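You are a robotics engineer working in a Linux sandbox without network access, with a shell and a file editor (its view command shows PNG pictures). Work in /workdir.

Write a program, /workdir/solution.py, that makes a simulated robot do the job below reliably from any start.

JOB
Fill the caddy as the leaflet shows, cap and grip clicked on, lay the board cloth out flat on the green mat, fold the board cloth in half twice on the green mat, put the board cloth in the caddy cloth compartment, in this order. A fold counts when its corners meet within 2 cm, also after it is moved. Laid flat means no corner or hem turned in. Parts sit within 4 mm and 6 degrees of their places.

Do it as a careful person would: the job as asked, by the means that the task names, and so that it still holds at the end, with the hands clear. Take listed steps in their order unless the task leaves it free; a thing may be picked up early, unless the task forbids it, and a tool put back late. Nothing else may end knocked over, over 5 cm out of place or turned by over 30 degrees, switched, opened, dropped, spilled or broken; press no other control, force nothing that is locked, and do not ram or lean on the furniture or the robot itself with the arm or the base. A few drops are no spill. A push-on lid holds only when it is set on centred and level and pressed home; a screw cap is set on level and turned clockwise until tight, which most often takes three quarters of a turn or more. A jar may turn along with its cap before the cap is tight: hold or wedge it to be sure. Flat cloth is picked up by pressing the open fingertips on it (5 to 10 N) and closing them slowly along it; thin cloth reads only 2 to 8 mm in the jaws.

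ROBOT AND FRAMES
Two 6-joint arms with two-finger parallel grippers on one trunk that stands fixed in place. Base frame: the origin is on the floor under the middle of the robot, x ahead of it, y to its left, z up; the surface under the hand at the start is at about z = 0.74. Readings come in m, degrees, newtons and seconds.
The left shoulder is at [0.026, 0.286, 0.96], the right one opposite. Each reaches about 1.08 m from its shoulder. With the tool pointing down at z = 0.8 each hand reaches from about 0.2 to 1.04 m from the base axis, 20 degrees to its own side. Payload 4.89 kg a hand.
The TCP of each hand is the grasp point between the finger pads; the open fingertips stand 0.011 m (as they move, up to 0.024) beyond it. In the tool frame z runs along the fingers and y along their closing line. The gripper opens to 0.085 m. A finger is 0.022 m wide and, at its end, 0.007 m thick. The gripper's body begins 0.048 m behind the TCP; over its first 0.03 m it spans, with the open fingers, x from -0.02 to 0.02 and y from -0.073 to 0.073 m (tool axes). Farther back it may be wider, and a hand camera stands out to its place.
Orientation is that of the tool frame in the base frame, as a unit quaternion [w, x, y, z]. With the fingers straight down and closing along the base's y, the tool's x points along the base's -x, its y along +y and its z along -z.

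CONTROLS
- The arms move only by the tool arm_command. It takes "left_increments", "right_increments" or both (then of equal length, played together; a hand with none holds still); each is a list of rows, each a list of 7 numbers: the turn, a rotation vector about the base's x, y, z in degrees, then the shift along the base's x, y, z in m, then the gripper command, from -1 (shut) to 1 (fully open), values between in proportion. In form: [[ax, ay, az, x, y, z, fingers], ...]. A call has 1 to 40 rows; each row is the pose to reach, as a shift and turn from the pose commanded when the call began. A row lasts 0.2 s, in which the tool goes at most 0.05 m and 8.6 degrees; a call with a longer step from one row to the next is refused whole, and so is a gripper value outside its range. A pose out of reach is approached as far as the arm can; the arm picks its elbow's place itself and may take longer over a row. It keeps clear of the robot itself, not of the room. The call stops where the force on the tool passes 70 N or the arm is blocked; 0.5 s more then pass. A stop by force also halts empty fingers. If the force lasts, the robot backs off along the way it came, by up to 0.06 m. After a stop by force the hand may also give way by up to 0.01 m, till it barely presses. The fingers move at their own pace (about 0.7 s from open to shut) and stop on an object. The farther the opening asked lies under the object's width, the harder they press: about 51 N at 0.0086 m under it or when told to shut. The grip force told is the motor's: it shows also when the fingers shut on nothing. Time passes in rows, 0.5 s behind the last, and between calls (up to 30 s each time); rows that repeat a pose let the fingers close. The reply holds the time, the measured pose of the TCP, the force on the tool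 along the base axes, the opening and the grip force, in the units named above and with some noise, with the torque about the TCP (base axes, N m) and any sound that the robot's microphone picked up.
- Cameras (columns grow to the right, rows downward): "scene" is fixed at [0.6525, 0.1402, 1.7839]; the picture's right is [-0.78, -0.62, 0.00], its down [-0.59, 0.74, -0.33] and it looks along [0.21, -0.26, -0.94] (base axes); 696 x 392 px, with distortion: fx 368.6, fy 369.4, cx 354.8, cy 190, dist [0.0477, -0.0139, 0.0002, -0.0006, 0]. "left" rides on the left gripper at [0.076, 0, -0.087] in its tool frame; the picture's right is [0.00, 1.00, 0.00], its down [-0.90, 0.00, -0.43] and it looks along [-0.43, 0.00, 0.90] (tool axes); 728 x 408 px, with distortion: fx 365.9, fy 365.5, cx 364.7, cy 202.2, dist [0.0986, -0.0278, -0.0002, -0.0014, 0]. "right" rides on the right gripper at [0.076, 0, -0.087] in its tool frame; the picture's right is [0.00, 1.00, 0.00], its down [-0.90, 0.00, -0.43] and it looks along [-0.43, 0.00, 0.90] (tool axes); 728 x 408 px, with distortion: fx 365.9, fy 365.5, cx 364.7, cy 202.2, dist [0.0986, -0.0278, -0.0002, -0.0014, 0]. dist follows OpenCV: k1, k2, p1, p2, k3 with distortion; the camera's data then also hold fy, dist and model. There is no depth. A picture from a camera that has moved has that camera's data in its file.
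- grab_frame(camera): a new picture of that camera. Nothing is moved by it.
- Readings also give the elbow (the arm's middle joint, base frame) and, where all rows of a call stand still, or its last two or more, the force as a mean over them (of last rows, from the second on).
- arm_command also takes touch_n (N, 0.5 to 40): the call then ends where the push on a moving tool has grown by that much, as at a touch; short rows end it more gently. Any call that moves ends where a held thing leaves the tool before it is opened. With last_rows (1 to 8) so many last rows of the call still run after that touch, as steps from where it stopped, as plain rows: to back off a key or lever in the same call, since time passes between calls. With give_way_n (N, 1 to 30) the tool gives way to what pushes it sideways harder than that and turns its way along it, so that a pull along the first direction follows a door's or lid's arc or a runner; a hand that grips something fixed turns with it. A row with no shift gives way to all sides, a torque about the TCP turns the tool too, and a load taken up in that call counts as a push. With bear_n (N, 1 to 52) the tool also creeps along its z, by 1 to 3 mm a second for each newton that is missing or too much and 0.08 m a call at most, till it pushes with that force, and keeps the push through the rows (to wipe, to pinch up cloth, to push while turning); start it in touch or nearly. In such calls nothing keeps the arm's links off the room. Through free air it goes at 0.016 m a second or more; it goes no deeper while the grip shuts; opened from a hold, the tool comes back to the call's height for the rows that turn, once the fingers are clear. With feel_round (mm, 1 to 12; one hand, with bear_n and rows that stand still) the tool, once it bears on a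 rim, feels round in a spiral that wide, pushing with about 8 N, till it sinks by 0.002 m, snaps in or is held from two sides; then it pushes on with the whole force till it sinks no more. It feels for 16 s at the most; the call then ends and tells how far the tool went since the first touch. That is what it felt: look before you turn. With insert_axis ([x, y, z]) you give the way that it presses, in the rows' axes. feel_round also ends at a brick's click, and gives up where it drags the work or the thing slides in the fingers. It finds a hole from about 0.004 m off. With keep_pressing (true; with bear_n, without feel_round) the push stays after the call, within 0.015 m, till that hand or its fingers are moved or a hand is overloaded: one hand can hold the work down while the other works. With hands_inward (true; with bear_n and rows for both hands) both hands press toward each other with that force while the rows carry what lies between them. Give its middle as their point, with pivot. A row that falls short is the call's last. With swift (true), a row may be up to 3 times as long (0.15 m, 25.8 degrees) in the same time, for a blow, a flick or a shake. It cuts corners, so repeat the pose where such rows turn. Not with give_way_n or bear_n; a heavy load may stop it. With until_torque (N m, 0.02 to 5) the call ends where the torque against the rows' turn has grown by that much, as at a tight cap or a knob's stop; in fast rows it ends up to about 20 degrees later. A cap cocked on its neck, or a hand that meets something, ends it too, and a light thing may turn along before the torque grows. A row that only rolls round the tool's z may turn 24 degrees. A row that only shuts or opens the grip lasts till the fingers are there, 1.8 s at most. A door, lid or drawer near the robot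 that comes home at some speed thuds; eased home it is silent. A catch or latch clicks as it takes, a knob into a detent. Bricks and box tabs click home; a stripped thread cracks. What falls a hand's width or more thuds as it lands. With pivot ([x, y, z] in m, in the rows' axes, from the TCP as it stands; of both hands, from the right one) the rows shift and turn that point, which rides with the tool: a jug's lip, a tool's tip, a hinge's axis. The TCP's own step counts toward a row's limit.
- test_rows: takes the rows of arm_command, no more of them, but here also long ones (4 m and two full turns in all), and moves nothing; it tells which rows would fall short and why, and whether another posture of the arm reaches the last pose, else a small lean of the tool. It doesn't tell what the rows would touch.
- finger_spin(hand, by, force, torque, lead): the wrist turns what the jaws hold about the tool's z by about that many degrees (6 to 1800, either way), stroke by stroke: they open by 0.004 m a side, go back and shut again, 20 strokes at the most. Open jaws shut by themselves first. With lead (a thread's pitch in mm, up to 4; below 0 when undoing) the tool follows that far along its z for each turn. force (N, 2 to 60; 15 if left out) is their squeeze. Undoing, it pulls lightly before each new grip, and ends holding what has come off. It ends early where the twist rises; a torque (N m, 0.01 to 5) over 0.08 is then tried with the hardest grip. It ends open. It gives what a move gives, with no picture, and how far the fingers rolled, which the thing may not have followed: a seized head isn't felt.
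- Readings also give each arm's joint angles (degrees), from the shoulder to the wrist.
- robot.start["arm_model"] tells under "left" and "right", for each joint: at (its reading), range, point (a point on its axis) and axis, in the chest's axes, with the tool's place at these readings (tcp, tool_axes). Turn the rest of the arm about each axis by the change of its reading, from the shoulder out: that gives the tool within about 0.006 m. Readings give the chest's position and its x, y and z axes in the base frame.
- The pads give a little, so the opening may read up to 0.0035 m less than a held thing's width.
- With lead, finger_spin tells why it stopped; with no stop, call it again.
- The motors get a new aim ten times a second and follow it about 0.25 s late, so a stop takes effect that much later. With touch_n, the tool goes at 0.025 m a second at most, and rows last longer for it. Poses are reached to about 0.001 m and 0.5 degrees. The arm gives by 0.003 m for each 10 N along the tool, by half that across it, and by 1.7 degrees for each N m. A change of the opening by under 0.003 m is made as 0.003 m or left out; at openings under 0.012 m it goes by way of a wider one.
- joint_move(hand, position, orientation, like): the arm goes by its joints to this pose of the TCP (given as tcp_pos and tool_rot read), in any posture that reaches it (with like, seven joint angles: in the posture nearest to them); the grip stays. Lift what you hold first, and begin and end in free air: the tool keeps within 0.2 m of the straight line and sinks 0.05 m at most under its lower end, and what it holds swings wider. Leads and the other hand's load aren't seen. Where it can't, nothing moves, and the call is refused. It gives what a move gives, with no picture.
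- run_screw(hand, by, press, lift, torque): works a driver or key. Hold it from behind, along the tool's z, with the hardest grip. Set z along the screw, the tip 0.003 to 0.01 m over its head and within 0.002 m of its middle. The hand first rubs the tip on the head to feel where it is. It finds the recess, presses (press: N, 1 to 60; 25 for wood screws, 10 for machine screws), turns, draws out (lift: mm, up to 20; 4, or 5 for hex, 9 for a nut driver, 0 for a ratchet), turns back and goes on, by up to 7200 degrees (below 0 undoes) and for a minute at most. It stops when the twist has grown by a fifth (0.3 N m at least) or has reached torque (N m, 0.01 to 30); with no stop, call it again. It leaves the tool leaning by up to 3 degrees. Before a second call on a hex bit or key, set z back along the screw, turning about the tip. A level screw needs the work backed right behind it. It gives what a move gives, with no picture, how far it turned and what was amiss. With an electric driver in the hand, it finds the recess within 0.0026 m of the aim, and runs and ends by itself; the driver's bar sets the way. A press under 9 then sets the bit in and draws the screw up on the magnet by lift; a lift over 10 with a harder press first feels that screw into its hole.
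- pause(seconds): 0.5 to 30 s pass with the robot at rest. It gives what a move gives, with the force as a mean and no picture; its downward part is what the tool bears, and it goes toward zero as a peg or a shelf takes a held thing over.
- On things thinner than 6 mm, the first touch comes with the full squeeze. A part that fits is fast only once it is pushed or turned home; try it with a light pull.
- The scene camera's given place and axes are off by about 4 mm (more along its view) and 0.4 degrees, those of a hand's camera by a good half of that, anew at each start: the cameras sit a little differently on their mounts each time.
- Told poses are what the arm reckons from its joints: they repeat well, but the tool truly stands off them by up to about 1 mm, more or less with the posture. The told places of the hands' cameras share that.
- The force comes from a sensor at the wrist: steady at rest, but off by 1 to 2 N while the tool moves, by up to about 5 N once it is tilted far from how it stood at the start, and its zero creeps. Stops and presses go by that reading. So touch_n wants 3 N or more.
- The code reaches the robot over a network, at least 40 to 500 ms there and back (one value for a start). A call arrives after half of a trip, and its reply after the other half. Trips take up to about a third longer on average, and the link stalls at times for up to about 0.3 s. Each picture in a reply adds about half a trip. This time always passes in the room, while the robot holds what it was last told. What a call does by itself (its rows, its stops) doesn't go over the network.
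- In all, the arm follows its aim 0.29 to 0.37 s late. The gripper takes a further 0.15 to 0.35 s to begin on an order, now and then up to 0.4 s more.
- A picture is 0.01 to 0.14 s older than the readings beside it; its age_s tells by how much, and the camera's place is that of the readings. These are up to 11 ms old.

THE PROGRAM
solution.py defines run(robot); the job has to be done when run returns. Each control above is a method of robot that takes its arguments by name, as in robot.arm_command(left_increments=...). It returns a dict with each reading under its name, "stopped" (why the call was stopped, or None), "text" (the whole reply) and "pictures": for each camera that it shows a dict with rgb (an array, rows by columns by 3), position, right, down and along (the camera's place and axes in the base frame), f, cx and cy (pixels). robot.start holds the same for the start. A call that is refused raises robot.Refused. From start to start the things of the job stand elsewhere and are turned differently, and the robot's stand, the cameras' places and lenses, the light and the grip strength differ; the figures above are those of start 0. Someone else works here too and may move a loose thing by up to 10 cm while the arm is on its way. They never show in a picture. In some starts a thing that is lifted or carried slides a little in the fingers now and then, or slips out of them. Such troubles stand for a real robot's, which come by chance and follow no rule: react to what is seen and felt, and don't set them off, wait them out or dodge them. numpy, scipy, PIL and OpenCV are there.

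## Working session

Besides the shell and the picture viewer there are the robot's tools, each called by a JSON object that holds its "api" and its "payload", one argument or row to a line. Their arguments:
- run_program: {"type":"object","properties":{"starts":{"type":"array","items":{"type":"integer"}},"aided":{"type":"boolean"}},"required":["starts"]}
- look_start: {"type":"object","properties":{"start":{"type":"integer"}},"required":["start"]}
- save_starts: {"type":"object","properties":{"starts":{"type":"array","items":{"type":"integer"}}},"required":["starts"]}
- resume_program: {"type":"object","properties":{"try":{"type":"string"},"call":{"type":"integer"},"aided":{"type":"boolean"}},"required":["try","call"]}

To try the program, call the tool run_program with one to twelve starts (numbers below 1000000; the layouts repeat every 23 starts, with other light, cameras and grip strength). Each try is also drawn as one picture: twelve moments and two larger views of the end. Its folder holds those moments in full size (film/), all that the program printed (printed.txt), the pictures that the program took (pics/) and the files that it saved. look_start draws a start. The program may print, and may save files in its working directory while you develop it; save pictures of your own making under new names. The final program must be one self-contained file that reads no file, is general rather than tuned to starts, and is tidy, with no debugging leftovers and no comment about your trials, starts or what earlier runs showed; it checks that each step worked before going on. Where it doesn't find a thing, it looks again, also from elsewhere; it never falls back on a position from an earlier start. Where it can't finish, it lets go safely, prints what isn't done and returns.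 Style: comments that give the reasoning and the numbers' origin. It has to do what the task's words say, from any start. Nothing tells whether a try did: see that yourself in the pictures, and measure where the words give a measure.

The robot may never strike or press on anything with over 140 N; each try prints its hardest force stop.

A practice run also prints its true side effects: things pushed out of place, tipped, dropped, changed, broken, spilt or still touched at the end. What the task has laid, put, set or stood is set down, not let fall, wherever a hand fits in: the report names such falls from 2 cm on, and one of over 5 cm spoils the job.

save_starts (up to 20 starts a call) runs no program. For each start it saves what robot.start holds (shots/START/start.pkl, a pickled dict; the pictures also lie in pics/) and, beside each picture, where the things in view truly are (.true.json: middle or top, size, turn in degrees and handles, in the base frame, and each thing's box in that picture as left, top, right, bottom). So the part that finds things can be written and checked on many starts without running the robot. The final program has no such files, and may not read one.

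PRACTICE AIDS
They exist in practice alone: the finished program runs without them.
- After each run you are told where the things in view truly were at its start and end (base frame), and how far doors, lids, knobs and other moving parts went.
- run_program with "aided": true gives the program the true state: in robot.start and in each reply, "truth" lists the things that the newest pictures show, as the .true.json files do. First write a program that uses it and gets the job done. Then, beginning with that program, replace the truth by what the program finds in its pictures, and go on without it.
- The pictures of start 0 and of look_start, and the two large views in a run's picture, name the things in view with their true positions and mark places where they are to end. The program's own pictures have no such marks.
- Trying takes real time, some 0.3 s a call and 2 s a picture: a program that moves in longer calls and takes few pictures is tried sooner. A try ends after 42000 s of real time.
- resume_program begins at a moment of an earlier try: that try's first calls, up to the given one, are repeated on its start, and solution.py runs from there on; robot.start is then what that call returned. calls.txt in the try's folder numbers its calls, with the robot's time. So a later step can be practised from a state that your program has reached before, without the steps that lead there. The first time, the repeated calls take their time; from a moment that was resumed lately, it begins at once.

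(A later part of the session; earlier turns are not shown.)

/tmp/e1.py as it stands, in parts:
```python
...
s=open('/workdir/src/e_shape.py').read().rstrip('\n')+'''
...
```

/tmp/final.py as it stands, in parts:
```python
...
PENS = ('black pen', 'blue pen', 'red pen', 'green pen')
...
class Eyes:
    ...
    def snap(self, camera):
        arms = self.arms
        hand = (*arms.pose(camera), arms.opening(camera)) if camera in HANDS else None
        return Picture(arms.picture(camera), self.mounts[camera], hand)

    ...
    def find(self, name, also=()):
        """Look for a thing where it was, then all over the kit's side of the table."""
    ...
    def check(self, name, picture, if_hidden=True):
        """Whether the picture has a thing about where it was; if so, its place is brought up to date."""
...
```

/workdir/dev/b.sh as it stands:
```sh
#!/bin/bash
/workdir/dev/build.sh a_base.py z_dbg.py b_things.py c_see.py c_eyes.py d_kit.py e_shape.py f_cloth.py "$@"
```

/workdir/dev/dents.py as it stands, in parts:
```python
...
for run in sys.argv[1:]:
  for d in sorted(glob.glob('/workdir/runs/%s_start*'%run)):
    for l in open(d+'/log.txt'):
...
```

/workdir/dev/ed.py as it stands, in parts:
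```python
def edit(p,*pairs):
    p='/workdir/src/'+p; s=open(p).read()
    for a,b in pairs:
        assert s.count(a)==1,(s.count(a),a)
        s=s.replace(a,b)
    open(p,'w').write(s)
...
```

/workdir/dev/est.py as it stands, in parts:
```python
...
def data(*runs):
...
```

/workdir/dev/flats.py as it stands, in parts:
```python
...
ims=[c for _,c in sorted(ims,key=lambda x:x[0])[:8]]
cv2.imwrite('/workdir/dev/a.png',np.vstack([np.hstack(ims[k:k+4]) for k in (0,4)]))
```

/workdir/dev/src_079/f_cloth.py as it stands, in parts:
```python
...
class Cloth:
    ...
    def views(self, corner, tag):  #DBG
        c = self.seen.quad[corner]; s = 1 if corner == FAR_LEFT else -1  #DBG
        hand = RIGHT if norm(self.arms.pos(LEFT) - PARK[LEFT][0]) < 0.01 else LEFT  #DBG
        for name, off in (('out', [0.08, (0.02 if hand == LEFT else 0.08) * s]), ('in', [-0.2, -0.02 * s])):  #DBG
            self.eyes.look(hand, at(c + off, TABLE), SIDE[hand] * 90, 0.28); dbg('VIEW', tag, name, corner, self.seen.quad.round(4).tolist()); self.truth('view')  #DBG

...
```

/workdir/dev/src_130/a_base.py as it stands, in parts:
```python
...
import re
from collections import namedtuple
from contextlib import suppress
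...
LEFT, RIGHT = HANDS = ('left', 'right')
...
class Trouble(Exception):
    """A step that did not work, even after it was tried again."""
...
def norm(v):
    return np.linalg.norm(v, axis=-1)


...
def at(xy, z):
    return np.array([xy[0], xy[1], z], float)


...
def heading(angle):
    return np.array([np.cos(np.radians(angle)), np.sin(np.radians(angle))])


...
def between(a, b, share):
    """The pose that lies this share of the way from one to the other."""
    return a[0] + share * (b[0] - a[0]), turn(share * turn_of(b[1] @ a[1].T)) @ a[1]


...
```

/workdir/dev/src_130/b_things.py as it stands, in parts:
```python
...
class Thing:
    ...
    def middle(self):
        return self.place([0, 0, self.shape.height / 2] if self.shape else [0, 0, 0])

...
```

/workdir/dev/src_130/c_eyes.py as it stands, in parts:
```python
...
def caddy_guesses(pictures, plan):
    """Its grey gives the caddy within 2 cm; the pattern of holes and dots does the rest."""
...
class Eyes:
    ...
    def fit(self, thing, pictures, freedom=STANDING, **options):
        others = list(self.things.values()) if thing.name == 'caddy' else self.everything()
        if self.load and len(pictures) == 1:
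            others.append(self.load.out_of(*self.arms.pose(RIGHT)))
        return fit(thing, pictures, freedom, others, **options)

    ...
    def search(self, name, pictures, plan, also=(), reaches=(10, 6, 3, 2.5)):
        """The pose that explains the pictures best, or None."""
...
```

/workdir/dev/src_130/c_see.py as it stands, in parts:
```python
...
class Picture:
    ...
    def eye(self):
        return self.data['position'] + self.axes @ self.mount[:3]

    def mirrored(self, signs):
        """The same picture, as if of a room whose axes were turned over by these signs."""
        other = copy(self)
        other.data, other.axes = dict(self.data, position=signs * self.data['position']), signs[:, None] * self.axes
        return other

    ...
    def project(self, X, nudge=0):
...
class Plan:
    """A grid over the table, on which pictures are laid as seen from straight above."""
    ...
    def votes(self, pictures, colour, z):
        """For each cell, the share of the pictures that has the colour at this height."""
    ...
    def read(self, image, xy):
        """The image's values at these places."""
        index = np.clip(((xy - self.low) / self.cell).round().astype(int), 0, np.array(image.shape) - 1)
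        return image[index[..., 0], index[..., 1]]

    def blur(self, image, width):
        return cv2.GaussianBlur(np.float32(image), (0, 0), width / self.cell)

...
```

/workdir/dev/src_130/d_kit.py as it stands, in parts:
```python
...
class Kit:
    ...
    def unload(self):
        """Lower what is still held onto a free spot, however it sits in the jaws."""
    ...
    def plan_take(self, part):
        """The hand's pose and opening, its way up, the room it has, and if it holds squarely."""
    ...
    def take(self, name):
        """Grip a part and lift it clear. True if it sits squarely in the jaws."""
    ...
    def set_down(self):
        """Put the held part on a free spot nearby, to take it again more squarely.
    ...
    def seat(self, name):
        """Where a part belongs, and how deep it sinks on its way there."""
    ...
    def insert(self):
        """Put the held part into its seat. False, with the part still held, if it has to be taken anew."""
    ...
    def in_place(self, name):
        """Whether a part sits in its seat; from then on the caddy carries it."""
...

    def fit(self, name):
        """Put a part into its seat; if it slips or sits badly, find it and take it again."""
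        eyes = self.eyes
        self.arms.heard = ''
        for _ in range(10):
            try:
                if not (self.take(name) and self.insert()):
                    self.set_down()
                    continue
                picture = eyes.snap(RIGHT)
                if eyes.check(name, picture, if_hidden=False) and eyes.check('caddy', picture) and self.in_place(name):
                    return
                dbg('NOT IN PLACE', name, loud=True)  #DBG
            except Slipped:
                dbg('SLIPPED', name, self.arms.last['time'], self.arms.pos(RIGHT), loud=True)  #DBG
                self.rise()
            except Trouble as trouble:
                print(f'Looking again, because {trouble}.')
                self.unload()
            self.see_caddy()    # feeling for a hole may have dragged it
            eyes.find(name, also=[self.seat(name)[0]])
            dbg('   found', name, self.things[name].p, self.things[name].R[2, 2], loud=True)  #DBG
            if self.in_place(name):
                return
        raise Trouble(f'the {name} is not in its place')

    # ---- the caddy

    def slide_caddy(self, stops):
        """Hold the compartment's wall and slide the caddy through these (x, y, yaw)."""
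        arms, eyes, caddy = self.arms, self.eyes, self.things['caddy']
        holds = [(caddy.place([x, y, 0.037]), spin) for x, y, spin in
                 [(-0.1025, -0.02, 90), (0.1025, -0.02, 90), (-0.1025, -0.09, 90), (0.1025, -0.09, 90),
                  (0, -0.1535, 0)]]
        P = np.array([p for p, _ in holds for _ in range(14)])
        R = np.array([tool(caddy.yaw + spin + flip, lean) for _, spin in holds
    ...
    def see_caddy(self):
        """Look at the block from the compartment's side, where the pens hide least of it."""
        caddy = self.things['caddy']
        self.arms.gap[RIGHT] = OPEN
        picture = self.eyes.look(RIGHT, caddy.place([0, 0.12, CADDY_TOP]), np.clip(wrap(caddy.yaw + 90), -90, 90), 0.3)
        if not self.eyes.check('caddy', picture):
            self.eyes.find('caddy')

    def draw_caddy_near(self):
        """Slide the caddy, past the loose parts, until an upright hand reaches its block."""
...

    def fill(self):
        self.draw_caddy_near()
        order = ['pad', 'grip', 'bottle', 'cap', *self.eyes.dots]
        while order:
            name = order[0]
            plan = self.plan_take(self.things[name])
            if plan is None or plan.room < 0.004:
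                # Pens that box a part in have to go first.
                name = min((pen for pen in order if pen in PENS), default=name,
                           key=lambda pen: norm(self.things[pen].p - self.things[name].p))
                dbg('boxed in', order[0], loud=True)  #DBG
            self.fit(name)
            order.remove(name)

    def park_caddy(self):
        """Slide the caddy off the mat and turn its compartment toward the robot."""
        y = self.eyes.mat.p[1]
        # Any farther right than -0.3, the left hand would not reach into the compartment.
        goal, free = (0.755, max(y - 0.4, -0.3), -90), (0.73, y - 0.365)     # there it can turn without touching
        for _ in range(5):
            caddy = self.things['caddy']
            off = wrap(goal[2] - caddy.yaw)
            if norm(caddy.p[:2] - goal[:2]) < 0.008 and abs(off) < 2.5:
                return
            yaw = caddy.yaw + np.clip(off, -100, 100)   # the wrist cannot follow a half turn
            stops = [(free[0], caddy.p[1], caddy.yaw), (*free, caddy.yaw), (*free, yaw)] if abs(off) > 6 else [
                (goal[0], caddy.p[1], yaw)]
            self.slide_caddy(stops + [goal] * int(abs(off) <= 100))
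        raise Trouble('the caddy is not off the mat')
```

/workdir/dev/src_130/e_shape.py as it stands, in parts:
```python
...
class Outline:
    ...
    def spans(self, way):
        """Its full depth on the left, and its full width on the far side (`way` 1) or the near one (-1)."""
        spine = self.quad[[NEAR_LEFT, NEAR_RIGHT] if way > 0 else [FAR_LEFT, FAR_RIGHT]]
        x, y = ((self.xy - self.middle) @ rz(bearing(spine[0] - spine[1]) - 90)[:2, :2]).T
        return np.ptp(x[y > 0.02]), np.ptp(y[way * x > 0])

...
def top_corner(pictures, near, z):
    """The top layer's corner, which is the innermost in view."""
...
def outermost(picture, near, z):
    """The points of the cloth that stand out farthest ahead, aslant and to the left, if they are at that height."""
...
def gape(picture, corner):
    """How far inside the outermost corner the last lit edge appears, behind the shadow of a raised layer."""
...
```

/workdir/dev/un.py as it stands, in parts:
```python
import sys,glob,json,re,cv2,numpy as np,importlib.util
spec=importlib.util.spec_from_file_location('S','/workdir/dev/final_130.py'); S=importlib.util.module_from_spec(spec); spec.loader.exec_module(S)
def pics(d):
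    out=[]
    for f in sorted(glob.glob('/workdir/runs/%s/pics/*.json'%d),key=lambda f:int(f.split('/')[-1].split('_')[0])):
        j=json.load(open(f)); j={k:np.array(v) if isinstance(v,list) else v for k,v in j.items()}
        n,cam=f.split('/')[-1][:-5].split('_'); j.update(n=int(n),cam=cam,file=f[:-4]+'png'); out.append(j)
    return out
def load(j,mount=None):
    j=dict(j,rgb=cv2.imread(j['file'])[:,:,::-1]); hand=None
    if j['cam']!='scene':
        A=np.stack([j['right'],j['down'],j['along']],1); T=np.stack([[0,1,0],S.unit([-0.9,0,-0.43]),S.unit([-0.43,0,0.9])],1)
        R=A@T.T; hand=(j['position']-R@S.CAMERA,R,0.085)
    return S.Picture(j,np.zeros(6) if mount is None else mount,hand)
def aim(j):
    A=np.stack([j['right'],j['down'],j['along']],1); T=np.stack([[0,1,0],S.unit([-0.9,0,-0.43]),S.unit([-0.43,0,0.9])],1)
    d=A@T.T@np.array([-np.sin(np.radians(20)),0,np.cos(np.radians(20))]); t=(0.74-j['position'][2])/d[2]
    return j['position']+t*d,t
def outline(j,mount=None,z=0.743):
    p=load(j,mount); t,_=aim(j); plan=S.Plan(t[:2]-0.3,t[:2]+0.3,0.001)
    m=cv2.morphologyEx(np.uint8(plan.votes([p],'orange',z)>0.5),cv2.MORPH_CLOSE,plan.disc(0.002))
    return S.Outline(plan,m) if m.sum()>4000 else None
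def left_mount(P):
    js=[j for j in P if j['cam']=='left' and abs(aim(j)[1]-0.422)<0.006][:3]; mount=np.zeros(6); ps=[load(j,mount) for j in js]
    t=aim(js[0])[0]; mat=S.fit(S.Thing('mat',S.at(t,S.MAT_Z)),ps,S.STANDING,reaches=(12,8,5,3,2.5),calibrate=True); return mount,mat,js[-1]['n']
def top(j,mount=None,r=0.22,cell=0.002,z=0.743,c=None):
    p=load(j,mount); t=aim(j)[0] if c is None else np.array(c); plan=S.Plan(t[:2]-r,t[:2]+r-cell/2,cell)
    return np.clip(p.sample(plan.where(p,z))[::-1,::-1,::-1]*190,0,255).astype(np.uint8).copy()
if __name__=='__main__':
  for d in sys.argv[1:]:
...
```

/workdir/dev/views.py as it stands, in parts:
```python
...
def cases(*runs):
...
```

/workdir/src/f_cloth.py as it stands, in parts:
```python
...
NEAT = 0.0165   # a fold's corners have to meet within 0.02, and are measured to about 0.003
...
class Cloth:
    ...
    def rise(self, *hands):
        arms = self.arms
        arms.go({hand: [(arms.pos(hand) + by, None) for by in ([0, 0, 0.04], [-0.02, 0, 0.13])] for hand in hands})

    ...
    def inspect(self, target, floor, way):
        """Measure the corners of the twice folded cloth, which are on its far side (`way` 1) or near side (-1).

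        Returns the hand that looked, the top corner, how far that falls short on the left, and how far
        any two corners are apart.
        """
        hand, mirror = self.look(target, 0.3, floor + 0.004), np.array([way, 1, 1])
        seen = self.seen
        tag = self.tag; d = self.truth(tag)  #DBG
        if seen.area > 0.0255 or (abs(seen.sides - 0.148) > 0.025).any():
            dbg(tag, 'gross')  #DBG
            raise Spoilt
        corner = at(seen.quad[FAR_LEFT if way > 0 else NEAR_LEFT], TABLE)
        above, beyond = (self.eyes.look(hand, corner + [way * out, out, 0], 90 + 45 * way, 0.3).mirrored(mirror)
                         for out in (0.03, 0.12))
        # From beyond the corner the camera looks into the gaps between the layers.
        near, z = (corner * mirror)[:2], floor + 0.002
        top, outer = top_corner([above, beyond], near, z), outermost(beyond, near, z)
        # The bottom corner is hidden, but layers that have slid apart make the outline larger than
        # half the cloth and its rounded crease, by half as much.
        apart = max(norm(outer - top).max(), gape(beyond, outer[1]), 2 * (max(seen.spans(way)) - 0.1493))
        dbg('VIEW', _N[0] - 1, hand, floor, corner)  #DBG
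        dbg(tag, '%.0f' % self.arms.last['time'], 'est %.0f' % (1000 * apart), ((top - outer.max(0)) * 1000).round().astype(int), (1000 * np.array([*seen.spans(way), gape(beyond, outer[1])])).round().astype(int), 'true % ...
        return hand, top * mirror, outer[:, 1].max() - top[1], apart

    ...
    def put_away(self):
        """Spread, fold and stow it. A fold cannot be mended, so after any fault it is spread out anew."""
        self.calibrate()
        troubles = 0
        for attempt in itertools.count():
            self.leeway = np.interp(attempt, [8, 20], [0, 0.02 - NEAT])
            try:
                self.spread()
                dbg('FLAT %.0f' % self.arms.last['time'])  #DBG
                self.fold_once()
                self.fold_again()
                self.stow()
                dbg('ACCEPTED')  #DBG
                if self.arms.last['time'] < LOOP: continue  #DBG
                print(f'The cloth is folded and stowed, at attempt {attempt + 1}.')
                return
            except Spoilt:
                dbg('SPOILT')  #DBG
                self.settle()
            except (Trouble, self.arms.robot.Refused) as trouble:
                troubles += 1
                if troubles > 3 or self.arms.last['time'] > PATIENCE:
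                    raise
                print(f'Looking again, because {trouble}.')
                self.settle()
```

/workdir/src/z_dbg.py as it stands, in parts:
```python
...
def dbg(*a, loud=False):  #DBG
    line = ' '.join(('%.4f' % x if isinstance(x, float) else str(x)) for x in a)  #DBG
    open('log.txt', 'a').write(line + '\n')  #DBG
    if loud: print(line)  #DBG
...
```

```bash
cd /workdir && cat > /tmp/a.py <<'EOF'
import sys; sys.path.insert(0,'/workdir/dev')
from un import *
P=pics('130_start204'); mount,mat,n0=left_mount(P); ims=[]
for j in P:
    if j['n']<745 or j['cam']!='left' or aim(j)[1]<0.44: continue
    o=outline(j,mount)
    if o and o.area>0.08:
        print(j['n'],(1000*o.sides).round().astype(int),(1000*o.missing).round().astype(int),round(1000*o.dent),o.quad[:,0].round(3))
        if len(ims)<12: im=top(j,mount,0.17,0.001,c=o.middle); cv2.putText(im,str(j['n']),(3,14),0,0.5,(255,255,255),1); ims.append(im)
cv2.imwrite('/workdir/dev/a.png',np.vstack([np.hstack(ims[k:k+4]) for k in (0,4,8)]))
EOF
python3 /tmp/a.py
```

```text
875 [286 296 297 281] [6 6 1 1] 14 [0.675 0.657 0.954 0.956]
905 [293 287 292 283] [4 3 1 4] 16 [0.679 0.666 0.952 0.961]
934 [293 287 293 283] [5 4 1 5] 13 [0.681 0.669 0.956 0.964]
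936 [293 287 293 282] [4 4 1 5] 14 [0.682 0.669 0.956 0.963]
966 [294 286 293 282] [5 3 1 5] 15 [0.684 0.667 0.953 0.966]
968 [295 286 293 282] [5 3 1 4] 15 [0.684 0.667 0.953 0.966]
1056 [290 275 297 300] [7 1 2 3] 14 [0.662 0.687 0.961 0.963]
1085 [294 277 293 299] [3 3 3 5] 13 [0.667 0.685 0.961 0.966]
1115 [291 276 297 300] [7 0 1 2] 14 [0.663 0.686 0.962 0.963]
1144 [294 278 292 298] [3 3 4 5] 13 [0.668 0.686 0.963 0.965]
1507 [292 287 296 282] [3 9 3 1] 13 [0.684 0.669 0.956 0.966]
1509 [292 287 296 281] [ 3 10  3  1] 16 [0.685 0.669 0.956 0.965]
1540 [294 284 294 283] [3 6 2 0] 14 [0.685 0.669 0.953 0.967]
1542 [294 284 294 282] [3 6 1 0] 17 [0.685 0.67  0.953 0.967]
1573 [293 284 294 283] [2 5 2 2] 13 [0.683 0.671 0.955 0.966]
1575 [293 283 293 284] [3 5 2 2] 15 [0.683 0.672 0.955 0.967]
2039 [290 285 294 279] [ 3 13  1  1] 8 [0.688 0.671 0.955 0.966]
2041 [290 284 294 279] [ 4 13  1  1] 15 [0.688 0.672 0.955 0.967]
2071 [292 290 294 277] [ 3 10  1  1] 12 [0.689 0.666 0.955 0.965]
2073 [292 289 294 277] [ 3 10  1  0] 14 [0.689 0.667 0.955 0.965]
2104 [292 288 294 278] [ 3 10  0  0] 9 [0.69  0.668 0.955 0.967]
2106 [292 288 294 278] [ 3 11  0  1] 15 [0.691 0.669 0.955 0.968]
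```

View /workdir/dev/a.png

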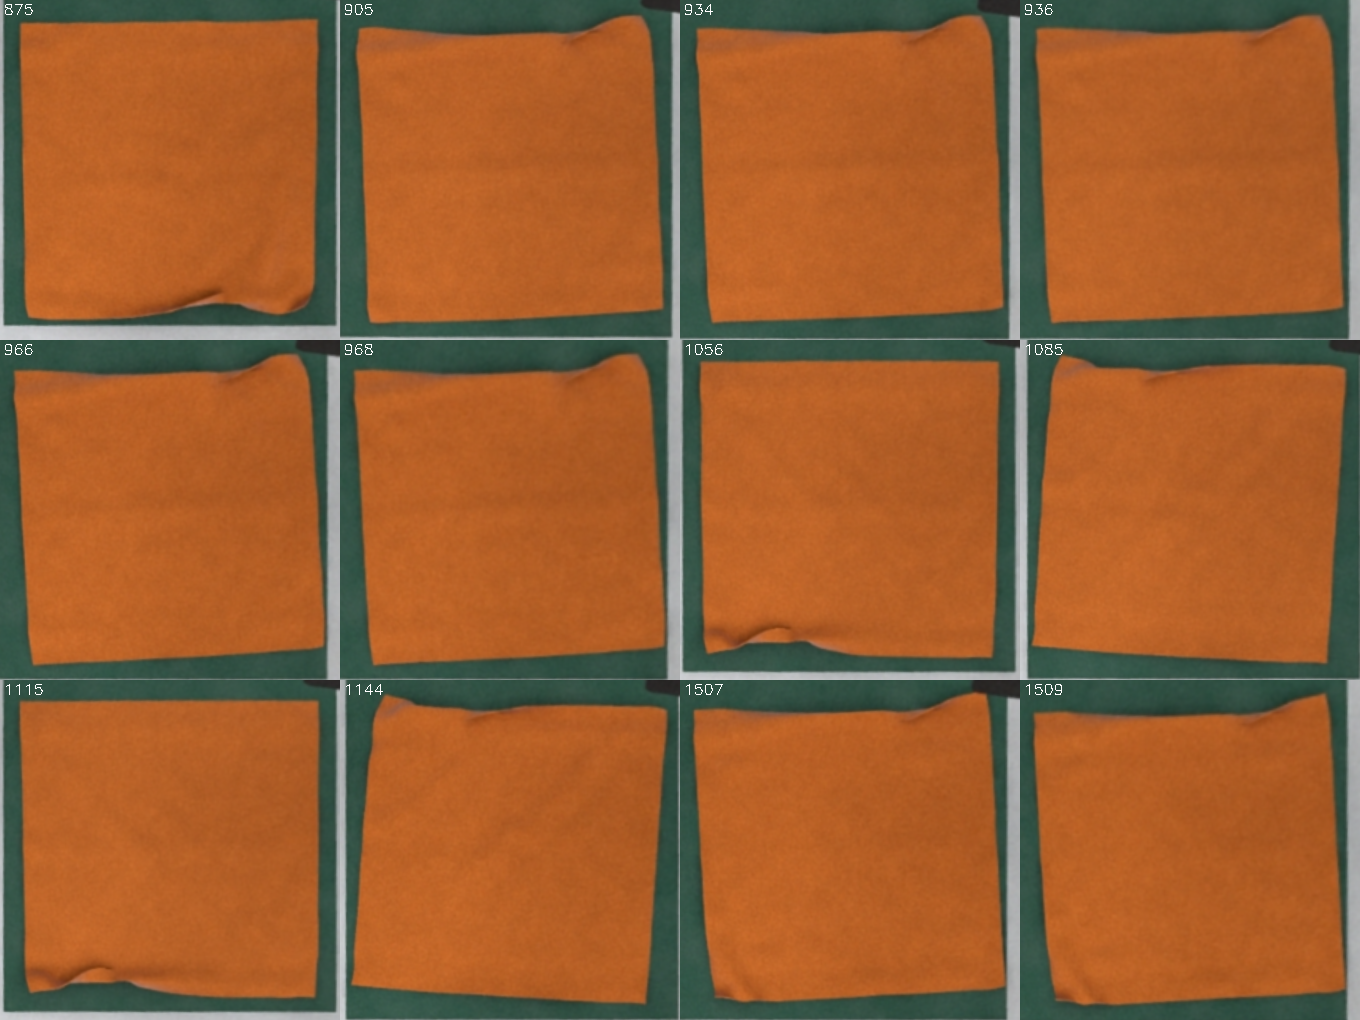

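```bash
cd /workdir && cat > dev/un2.py <<'EOF'
import sys,pickle; sys.path.insert(0,'/workdir/dev')
from un import *
def right_mount(P):
    js=[j for j in P if j['cam']=='right' and j['n']>0][:9]; mount=np.zeros(6); ps=[load(j,mount) for j in js]
    plan=S.Plan([0.585,-0.8],[1.22,0.35],0.003)
    for g in S.caddy_guesses(ps[:6],plan):
        mount[:]=0; c=S.fit(g,ps[:6],S.STANDING,reaches=(10,8,6,5),calibrate=True)
        if c.match>=0.6: S.fit(c,ps,S.STANDING,reaches=(8,5,3,2.5,2.5),calibrate=True); return mount
    return mount*0
def inspections(d):
    P=pics(d); M={'left':left_mount(P)[0],'right':right_mount(P)}; n0=left_mount(P)[2]
    for a,b,c in zip(P,P[1:],P[2:]):
        if a['n']>n0 and a['cam']==b['cam']==c['cam']!='scene' and abs(a['right'][0])>0.9 and all(0.55<abs(j['right'][0])<0.85 and abs(aim(j)[1]-0.3)<0.01 for j in (b,c)):
            m=M[a['cam']]; way=-1 if aim(a)[0][1]<-0.2 else 1; floor=0.744 if way<0 else 0.742
            seen=outline(a,m,floor+0.004); mirror=np.array([way,1,1])
            corner=S.at(seen.quad[S.FAR_LEFT if way>0 else S.NEAR_LEFT],0.74); near,z=(corner*mirror)[:2],floor+0.002
            A,B=(load(j,m).mirrored(mirror) for j in (b,c)); t,o=S.top_corner([A,B],near,z),S.outermost(B,near,z)
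            yield dict(d=d,js=(a,b,c),mount=m,way=way,tag='STOWED' if way<0 else 'FOLD2' if seen.middle[0]>0.7 else 'edge',seen=seen,corner=corner,top=t,outer=o,
                       t=1000*S.norm(o-t).max(),off=1000*(t-o.max(0)),g=1000*S.gape(B,o[1]),spans=1000*np.array(seen.spans(way)))
if __name__=='__main__':
    out=[]
    for d in sorted(glob.glob('/workdir/runs/%s_start*'%sys.argv[1])):
        d=d.split('/')[-1]; print(d[-3:],end=': ')
        try: R=list(inspections(d))
        except Exception as e: print(e); continue
        for r in R:
            r['apart']=max(r['t'],r['g'],2*(r['spans'].max()-149.3)); out.append(r)
            print('%s %.0f(t%.0f[%.0f,%.0f,%.0f] g%.0f %.0f,%.0f)'%(r['tag'][0],r['apart'],r['t'],*r['off'],r['g'],*r['spans']),end=' ')
        print()
    pickle.dump([{k:v for k,v in r.items() if k!='seen'} for r in out],open('/workdir/dev/un%s.pkl'%sys.argv[1],'wb'))
EOF
time python3 dev/un2.py 130 && cat > /tmp/b.py <<'EOF'
import sys,pickle; sys.path.insert(0,'/workdir/dev')
from un import *
R=[r for r in pickle.load(open('/workdir/dev/un130.pkl','rb')) if r['tag']=='STOWED']; ims=[]
for r in R:
    p=load(r['js'][2],r['mount']); m=p.project(r['corner']+[0.012,-0.012,0.008]).round().astype(int)
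    im=cv2.resize(np.clip(p.data['rgb'][:,:,::-1][m[1]-32:m[1]+32,m[0]-40:m[0]+40]*1.3,0,255).astype(np.uint8),(260,208),interpolation=cv2.INTER_CUBIC)
    t=cv2.resize(top(r['js'][0],r['mount'],0.1,0.00077,0.748),(260,260)); cv2.putText(t,'%s %.0f'%(r['d'][-3:],r['apart']),(3,14),0,0.5,(255,255,255),1)
    ims.append(np.vstack([t,im]))
while len(ims)%7: ims.append(ims[0]*0)
cv2.imwrite('/workdir/dev/a.png',np.vstack([np.hstack(ims[k:k+7]) for k in range(0,len(ims),7)]))
EOF
python3 /tmp/b.py
```

```text
194: F 9(t8[-6,2,2] g9 154,154) e 10(t10[-9,1,1] g1 149,151) S 13(t10[-5,-3,6] g2 156,151) 
195: F 18(t12[-11,2,2] g10 158,150) F 10(t10[-7,4,4] g9 154,150) e 11(t9[-7,-2,5] g11 147,146) S 15(t9[-6,4,5] g7 157,151) 
196: F 11(t11[-8,3,5] g11 155,150) e 10(t10[-8,2,4] g10 151,149) S 15(t12[-9,4,5] g12 157,152) 
197: F 10(t8[-7,2,3] g10 154,149) e 9(t8[-7,3,2] g9 150,147) S 22(t14[-11,5,5] g3 160,154) F 12(t10[-10,2,1] g12 155,148) e 16(t16[-15,2,1] g16 149,146) S 25(t13[-10,1,2] g9 162,151) F 15(t12[-10,3,1] g10 157,149) e 16(t16[-16,2,0] g16 149,145) F 13(t10[-8,3,2] g9 156,151) e 14(t14[-13,-2,5] g12 149,146) S 9(t8[-2,3,7] g5 154,151) 
198: F 14(t13[-10,4,6] g14 154,152) e 13(t13[-11,-2,7] g11 150,151) S 13(t3[1,1,1] g1 156,150) 
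199: F 16(t9[-5,-8,4] g2 157,157) e 9(t9[-5,-7,5] g3 152,153) S 18(t13[-6,2,5] g2 158,155) F 22(t10[-9,3,4] g3 160,153) F 18(t10[-9,3,4] g12 159,151) e 15(t15[-11,2,5] g2 155,147) S 12(t4[0,2,1] g2 155,151) 
200: F 32(t22[-19,8,1] g21 165,153) F 20(t15[-13,-8,5] g20 154,148) F 39(t35[-10,-33,4] g1 158,169) F 23(t18[-14,-17,3] g1 159,161) F 21(t16[-16,2,3] g8 160,153) F 12(t10[-9,0,1] g2 155,149) e 12(t12[-4,-1,9] g7 152,148) S 16(t12[-9,1,5] g3 157,153) F 18(t16[1,-15,3] g18 156,152) e 24(t24[-18,1,1] g8 151,161) F 13(t13[-8,-9,5] g3 156,153) e 14(t14[-7,-11,6] g9 149,153) S 12(t9[3,3,6] g10 155,152) 
201: F 14(t13[4,-12,1] g12 156,157) F 14(t13[-9,1,1] g1 156,151) e 10(t10[-8,3,2] g2 152,150) S 14(t9[-6,1,3] g3 156,151) 
202: 
203: F 24(t18[-16,0,1] g16 161,149) F 17(t12[-10,2,4] g17 154,152) F 24(t14[-9,1,10] g24 157,152) F 10(t9[-3,-2,7] g3 154,148) e 9(t8[-7,-6,4] g9 153,147) S 18(t15[-10,7,6] g11 158,154) F 20(t15[-10,-4,11] g20 155,152) F 14(t9[-7,3,2] g8 157,150) e 11(t11[-9,0,4] g10 153,148) S 21(t14[-9,0,0] g12 160,156) F 10(t6[-6,-0,2] g7 155,148) e 9(t7[-6,-5,1] g8 154,150) S 24(t18[-10,1,2] g12 161,157) 
204: F 12(t9[-8,3,2] g8 155,150) e 11(t11[-10,1,2] g11 152,149) S 18(t12[-8,2,4] g2 158,155) F 12(t12[-6,-0,6] g8 155,151) e 11(t11[-6,-3,7] g7 152,150) S 17(t12[-8,0,4] g2 158,150) 
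205: F 12(t2[1,1,1] g1 155,153) e 13(t11[2,-8,4] g2 151,156) S 11(t10[-7,5,4] g2 155,150) 
real	0m48.808s
user	0m44.814s
sys	0m0.955s
```

View /workdir/dev/a.png

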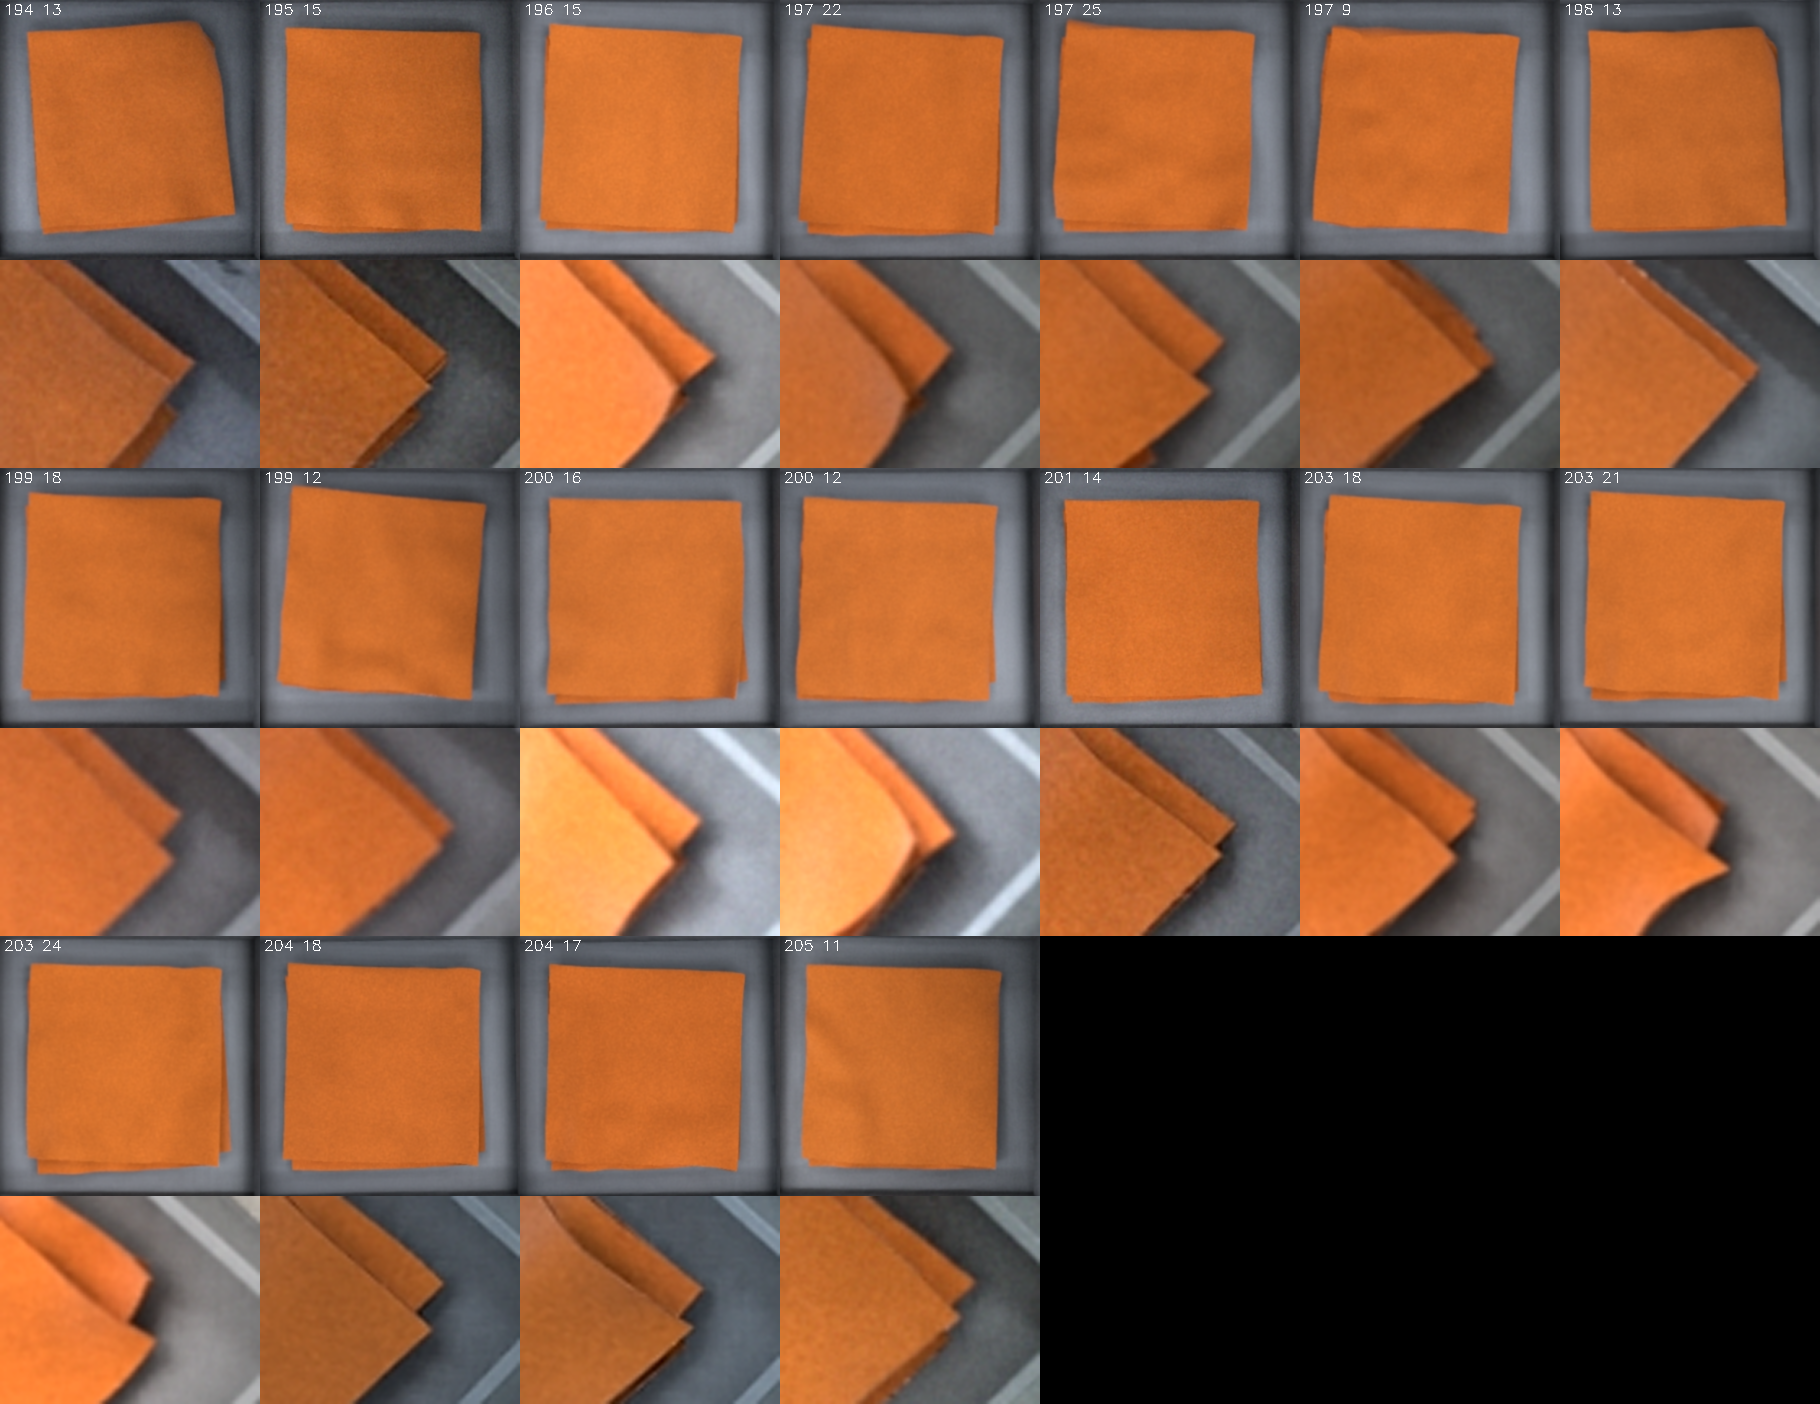

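```bash
cd /workdir && python3 - <<'EOF'
import glob,re,pickle,numpy as np
out=pickle.load(open('dev/dents.pkl','rb')); print([(o[0],o[1],o[7][-12:],o[8]) for o in sorted(out) if o[0]>7.5])
tot=0
for f in sorted(glob.glob('runs/1[012]*_start*/log.txt')):
    seq=[]
    for l in open(f):
        m=re.match(r'  seen area ([\d.]+).*sides \[(.*?)\]',l)
        if m and float(m[1])>0.079:
            s=np.array(m[2].split(),int); seq.append('o' if (abs(s-293)<9).all() else 'X')
        if l.startswith('FLAT'): seq.append('|'); tot+=1
    s=''.join(seq)
    if s.count('X')>=3: print(f[5:-8],s)
print(tot)
EOF
cat > /tmp/c.py <<'EOF'
import sys,pickle; sys.path.insert(0,'/workdir/dev')
from un import *
R=[r for r in pickle.load(open('/workdir/dev/un130.pkl','rb')) if r['d'][-3:]=='197'][-3:]; ims=[]
for r in R:
    c=aim(r['js'][0])[0]
    ims.append(np.hstack([np.clip((top(j,r['mount'],0.105,0.0005,0.747,c=c)[:,:,2].astype(float)-110)*1.9,0,255).astype(np.uint8) for j in r['js']]))
cv2.imwrite('/workdir/dev/a.png',np.vstack(ims))
EOF
python3 /tmp/c.py
```

```text
[(np.float64(12.6), 'F', '125_start169', 140), (np.float64(13.6), 'F', '127_start186', 117), (np.float64(14.7), 'F', '125_start168', 101), (np.float64(15.5), 'F', '125_start177', 129), (np.float64(15.5), 'F', '127_start175', 133)]
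127_start184 o|XXo|o|Xo|X
110
```

View /workdir/dev/a.png

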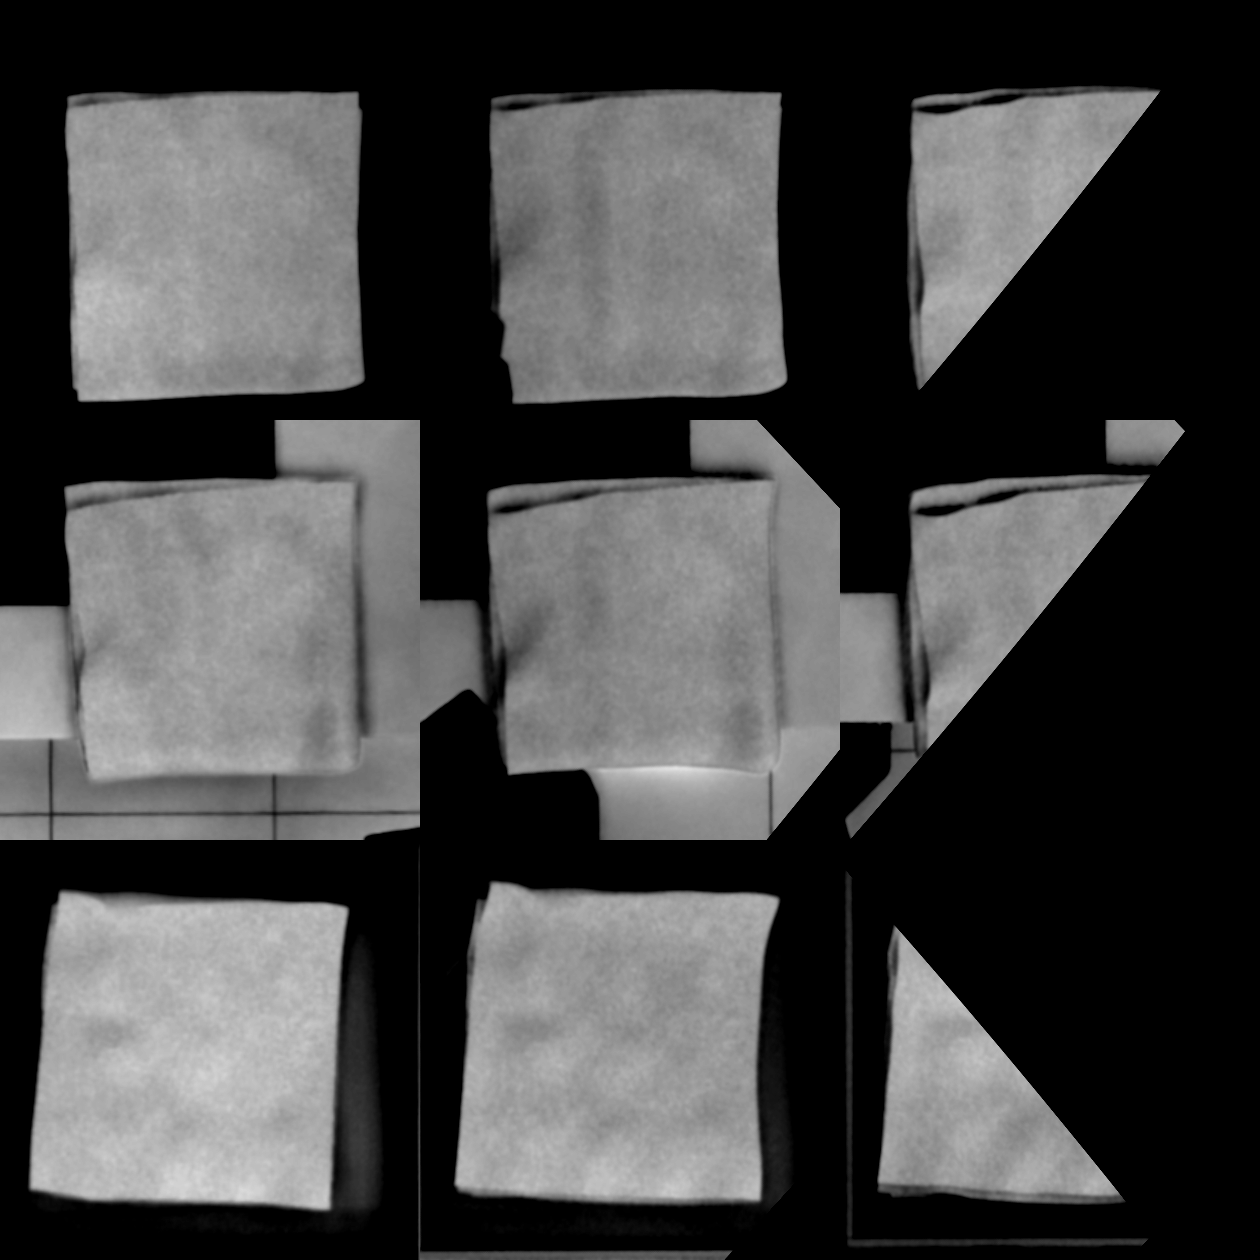

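```bash
cd /workdir && cat > dev/spine.py <<'EOF'
import sys,pickle; sys.path.insert(0,'/workdir/dev')
import un, views, numpy as np, cv2, re
S=un.S
def far(p,mid,z):
    plan=S.Plan(mid-0.12,mid+0.12,0.0005); m=plan.blur(plan.votes([p],'orange',z),0.0005)>0.5
    xy=plan.xy[m]; return xy[(xy@S.heading(np.array([10,-10]))).argmax(0)]
def height(a,b,mid,z):
    A,B=far(a,mid,z),far(b,mid,z)
    sa,sb=((X[:,0]-p.eye[0])/(p.eye[2]-z) for X,p in ((A,a),(B,b)))
    return 1000*(B[:,0]-A[:,0])/(sb-sa)
out=[]
def row(name,a,b,mid,C,topz,depth):
    h=height(a,b,mid,0.748)
    if C is not None:
        o=[1,2] if C[1,2]+C[2,2]+0.3*(C[1,0]+C[2,0])>C[0,2]+C[3,2]+0.3*(C[0,0]+C[3,0]) else [0,3]
        k=C[:,2].argmax(); xs=np.round(1000*(C[:,0]-C[:,0].min())); t=xs[k]; rest=np.delete(xs,k)
        tr=max(np.linalg.norm(p-q) for p in C for q in C)*1000
    out.append((round(h[0]),'%s h%.0f,%.0f %s D%.0f '%(name,*h,topz,depth)+('T%.0f top%d bot%d'%(tr,t,rest.max()) if C is not None else '')))
for c in views.cases('125','127'):
    if c['tag']!='STOWED': continue
    three=len(re.findall(r'\[(.*?)\]',c['line'])[1].split())>2
    a,b=views.pic(c,-2 if three else -1),views.pic(c,0)
    if abs(a.data['right'][0])<0.9: a=views.pic(c,-2)
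    L=open(c['d']+'/log.txt').read(); tz=re.search(r'TRUE STOWED %s .* top ([\d.]+)'%c['id'].split('@')[1],L)[1]
    row(c['id'][:3],a,b,c['corner'][:2]+[0.075,-0.075],c['C'],'z%.0f'%(1000*float(tz)-748),float(re.findall(r'\[(.*?)\]',c['line'])[1].split()[0]))
D={194:[[0.636, -0.227, 0.746], [0.629, -0.23, 0.753], [0.623, -0.231, 0.75], [0.624, -0.233, 0.748]],
195:[[0.625, -0.223, 0.746], [0.627, -0.222, 0.745], [0.641, -0.218, 0.745], [0.632, -0.219, 0.751]],
196:[[0.635, -0.224, 0.756], [0.627, -0.226, 0.749], [0.627, -0.23, 0.747], [0.64, -0.225, 0.745]],
197:[[0.631, -0.217, 0.745], [0.656, -0.211, 0.747], [0.636, -0.208, 0.751], [0.634, -0.21, 0.745]],
198:[[0.637, -0.227, 0.745], [0.627, -0.224, 0.751], [0.623, -0.226, 0.747], [0.624, -0.233, 0.745]],
199:[[0.636, -0.213, 0.748], [0.64, -0.21, 0.751], [0.648, -0.213, 0.745], [0.637, -0.219, 0.746]],
200:[[0.64, -0.217, 0.748], [0.63, -0.215, 0.761], [0.626, -0.214, 0.755], [0.627, -0.222, 0.751]],
201:[[0.63, -0.227, 0.749], [0.638, -0.228, 0.745], [0.625, -0.235, 0.745], [0.623, -0.23, 0.746]],
205:[[0.64, -0.221, 0.745], [0.628, -0.229, 0.745], [0.625, -0.226, 0.747], [0.632, -0.221, 0.75]]}
R=[r for r in pickle.load(open('/workdir/dev/un130.pkl','rb')) if r['tag']=='STOWED']
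for r,nx in zip(R,R[1:]+[None]):
    s=int(r['d'][-3:]); last=(nx is None or nx['d']!=r['d']) and s in D
    row(str(s),un.load(r['js'][0],r['mount']),un.load(r['js'][1],r['mount']),r['corner'][:2]+[0.075,-0.075],np.array(D[s]) if last else None,'',r['spans'][0])
print(' | '.join(o[1] for o in sorted(out)))
EOF
python3 dev/spine.py
```

```text
180 h4,17 z17 D160 T34 top0 bot32 | 197 h4,8  D162  | 171 h5,10 z12 D152 T13 top5 bot5 | 172 h5,10 z9 D154 T12 top7 bot5 | 185 h5,8 z13 D164 T44 top4 bot35 | 197 h6,9  D160  | 166 h7,11 z13 D157 T17 top8 bot10 | 174 h7,6 z10 D155 T13 top3 bot10 | 203 h7,12  D160  | 203 h7,8  D158  | 165 h8,9 z12 D157 T15 top8 bot14 | 169 h8,9 z17 D157 T16 top9 bot15 | 173 h8,9 z10 D157 T14 top7 bot13 | 176 h8,8 z16 D160 T21 top0 bot19 | 200 h8,9  D157  | 204 h8,12  D158  | 204 h8,9  D158  | 167 h9,9 z11 D154 T15 top6 bot14 | 179 h9,10 z11 D155 T17 top3 bot15 | 181 h9,10 z14 D160 T18 top0 bot16 | 197 h9,11  D154 T26 top5 bot25 | 198 h9,12  D156 T14 top4 bot14 | 199 h9,8  D158  | 200 h9,12  D155 T17 top4 bot14 | 203 h9,12  D161  | 175 h10,9 z15 D159 T15 top1 bot13 | 178 h10,11 z13 D153 T12 top4 bot11 | 185 h10,8 z11 D155 T16 top4 bot15 | 193 h10,11 z12 D155 T16 top6 bot16 | 201 h10,11  D156 T15 top7 bot15 | 172 h11,9 z10 D154 T13 top3 bot12 | 182 h11,5 z12 D156 T15 top0 bot12 | 183 h11,11 z12 D154 T15 top5 bot14 | 193 h11,10 z12 D155 T16 top4 bot15 | 194 h11,6  D156 T14 top6 bot13 | 195 h11,9  D157 T17 top7 bot16 | 196 h11,8  D157 T14 top8 bot13 | 199 h11,9  D155 T13 top4 bot12 | 205 h11,11  D155 T16 top7 bot15 | 168 h12,7 z16 D154 T14 top4 bot13 | 173 h12,6 z15 D152 T17 top5 bot12 | 177 h12,17 z18 D152 T13 top2 bot11 | 181 h12,12 z13 D157 T13 top7 bot12 | 182 h12,15 z18 D159 T15 top7 bot14 | 177 h13,8 z11 D153 T11 top3 bot9 | 175 h14,13 z21 D157 T15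 top7 bot15 | 186 h14,11 z13 D154 T11 top5 bot11 | 183 h16,20 z19 D154 T18 top6 bot16 | 172 h18,13 z20 D161 T18 top1 bot13
```

```bash
cd /workdir && cat > /tmp/e4.py <<'EOF'
import sys; sys.path.insert(0,'/workdir/dev')
from ed import *
between('d_kit.py','    def fit(self, name):','    # ---- the caddy','''    def fit(self, name):
        """Put a part into its seat. False if it has slipped or sits badly, and was found elsewhere."""
        eyes = self.eyes
        self.arms.heard = ''
        try:
            if not (self.take(name) and self.insert()):
                self.set_down()
                return False
            picture = eyes.snap(RIGHT)
            if eyes.check(name, picture, if_hidden=False) and eyes.check('caddy', picture) and self.in_place(name):
                return True
            dbg('NOT IN PLACE', name, loud=True)  #DBG
        except Slipped:
            print(f'Looking again, because the {name} has slipped.')
            self.rise()
        except Trouble as trouble:
            print(f'Looking again, because {trouble}.')
            self.unload()
        self.see_caddy()    # feeling for a hole may have dragged it
        eyes.find(name, also=[self.seat(name)[0]])
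        dbg('   found', name, self.things[name].p, self.things[name].R[2, 2], loud=True)  #DBG
        return self.in_place(name)

    def next_part(self, order):
        """The first of these parts, or else a pen that boxes it in."""
        part = self.things[order[0]]
        plan = self.plan_take(part)
        if plan is not None and plan.room >= 0.004:
            return part.name
        dbg('boxed in', order[0], loud=True)  #DBG
        away = {pen: norm(self.things[pen].p - part.p) for pen in order if pen in PENS}
        # Even a hand that leans by 60 degrees passes over a pen that stands 0.25 away.
        return min((pen for pen in away if away[pen] < 0.25), key=away.get, default=part.name)

''')
between('d_kit.py','    def fill(self):','    def park_caddy','''    def fill(self):
        self.draw_caddy_near()
        order, tries = ['pad', 'grip', 'bottle', 'cap', *self.eyes.dots], Counter()     # as on the leaflet
        while order:
            name = self.next_part(order)
            tries[name] += 1
            if self.fit(name):
                order.remove(name)
            elif tries[name] == 10:
                raise Trouble(f'the {name} is not in its place')

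''')
edit('a_base.py',('from collections import namedtuple','from collections import Counter, namedtuple'))
edit('f_cloth.py',('- 0.1493))','- 0.151))'),('[8, 20], [0, 0.02 - NEAT]','[6, 16], [0, 0.02 - NEAT]'))
EOF
python3 /tmp/e4.py && python3 dev/final.py /tmp/final.py && cat src/t_kit.py && dev/b.sh t_kit.py
```

```text
unused globals ['run']
unused methods []
unused attrs set()
2387 lines; long: []
def run(robot):
    arms = Arms(robot); eyes = Eyes(arms); kit = Kit(arms, eyes)
    try:
        eyes.survey(); kit.fill(); kit.park_caddy()
        print('DONE')
    except Trouble as e:
        print('TROUBLE', e)
    arms.move(RIGHT, PARK[RIGHT])
2500 ../solution.py
```

```bash
cd /workdir && python3 - <<'EOF'
import sys; sys.path.insert(0,'/workdir/dev')
from ed import *
edit('d_kit.py',('''        if plan is not None and plan.room >= 0.004:
            return part.name
''','''        if (plan is not None and plan.room >= 0.004) or (part.name in PENS and part.upright):
            return part.name
'''),("for pen in order if pen in PENS}","for pen in order[1:] if pen in PENS}"))
EOF
python3 dev/final.py /tmp/final.py && dev/b.sh t_kit.py
```

```text
unused globals ['run']
unused methods []
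unused attrs set()
2387 lines; long: []
2500 ../solution.py
```

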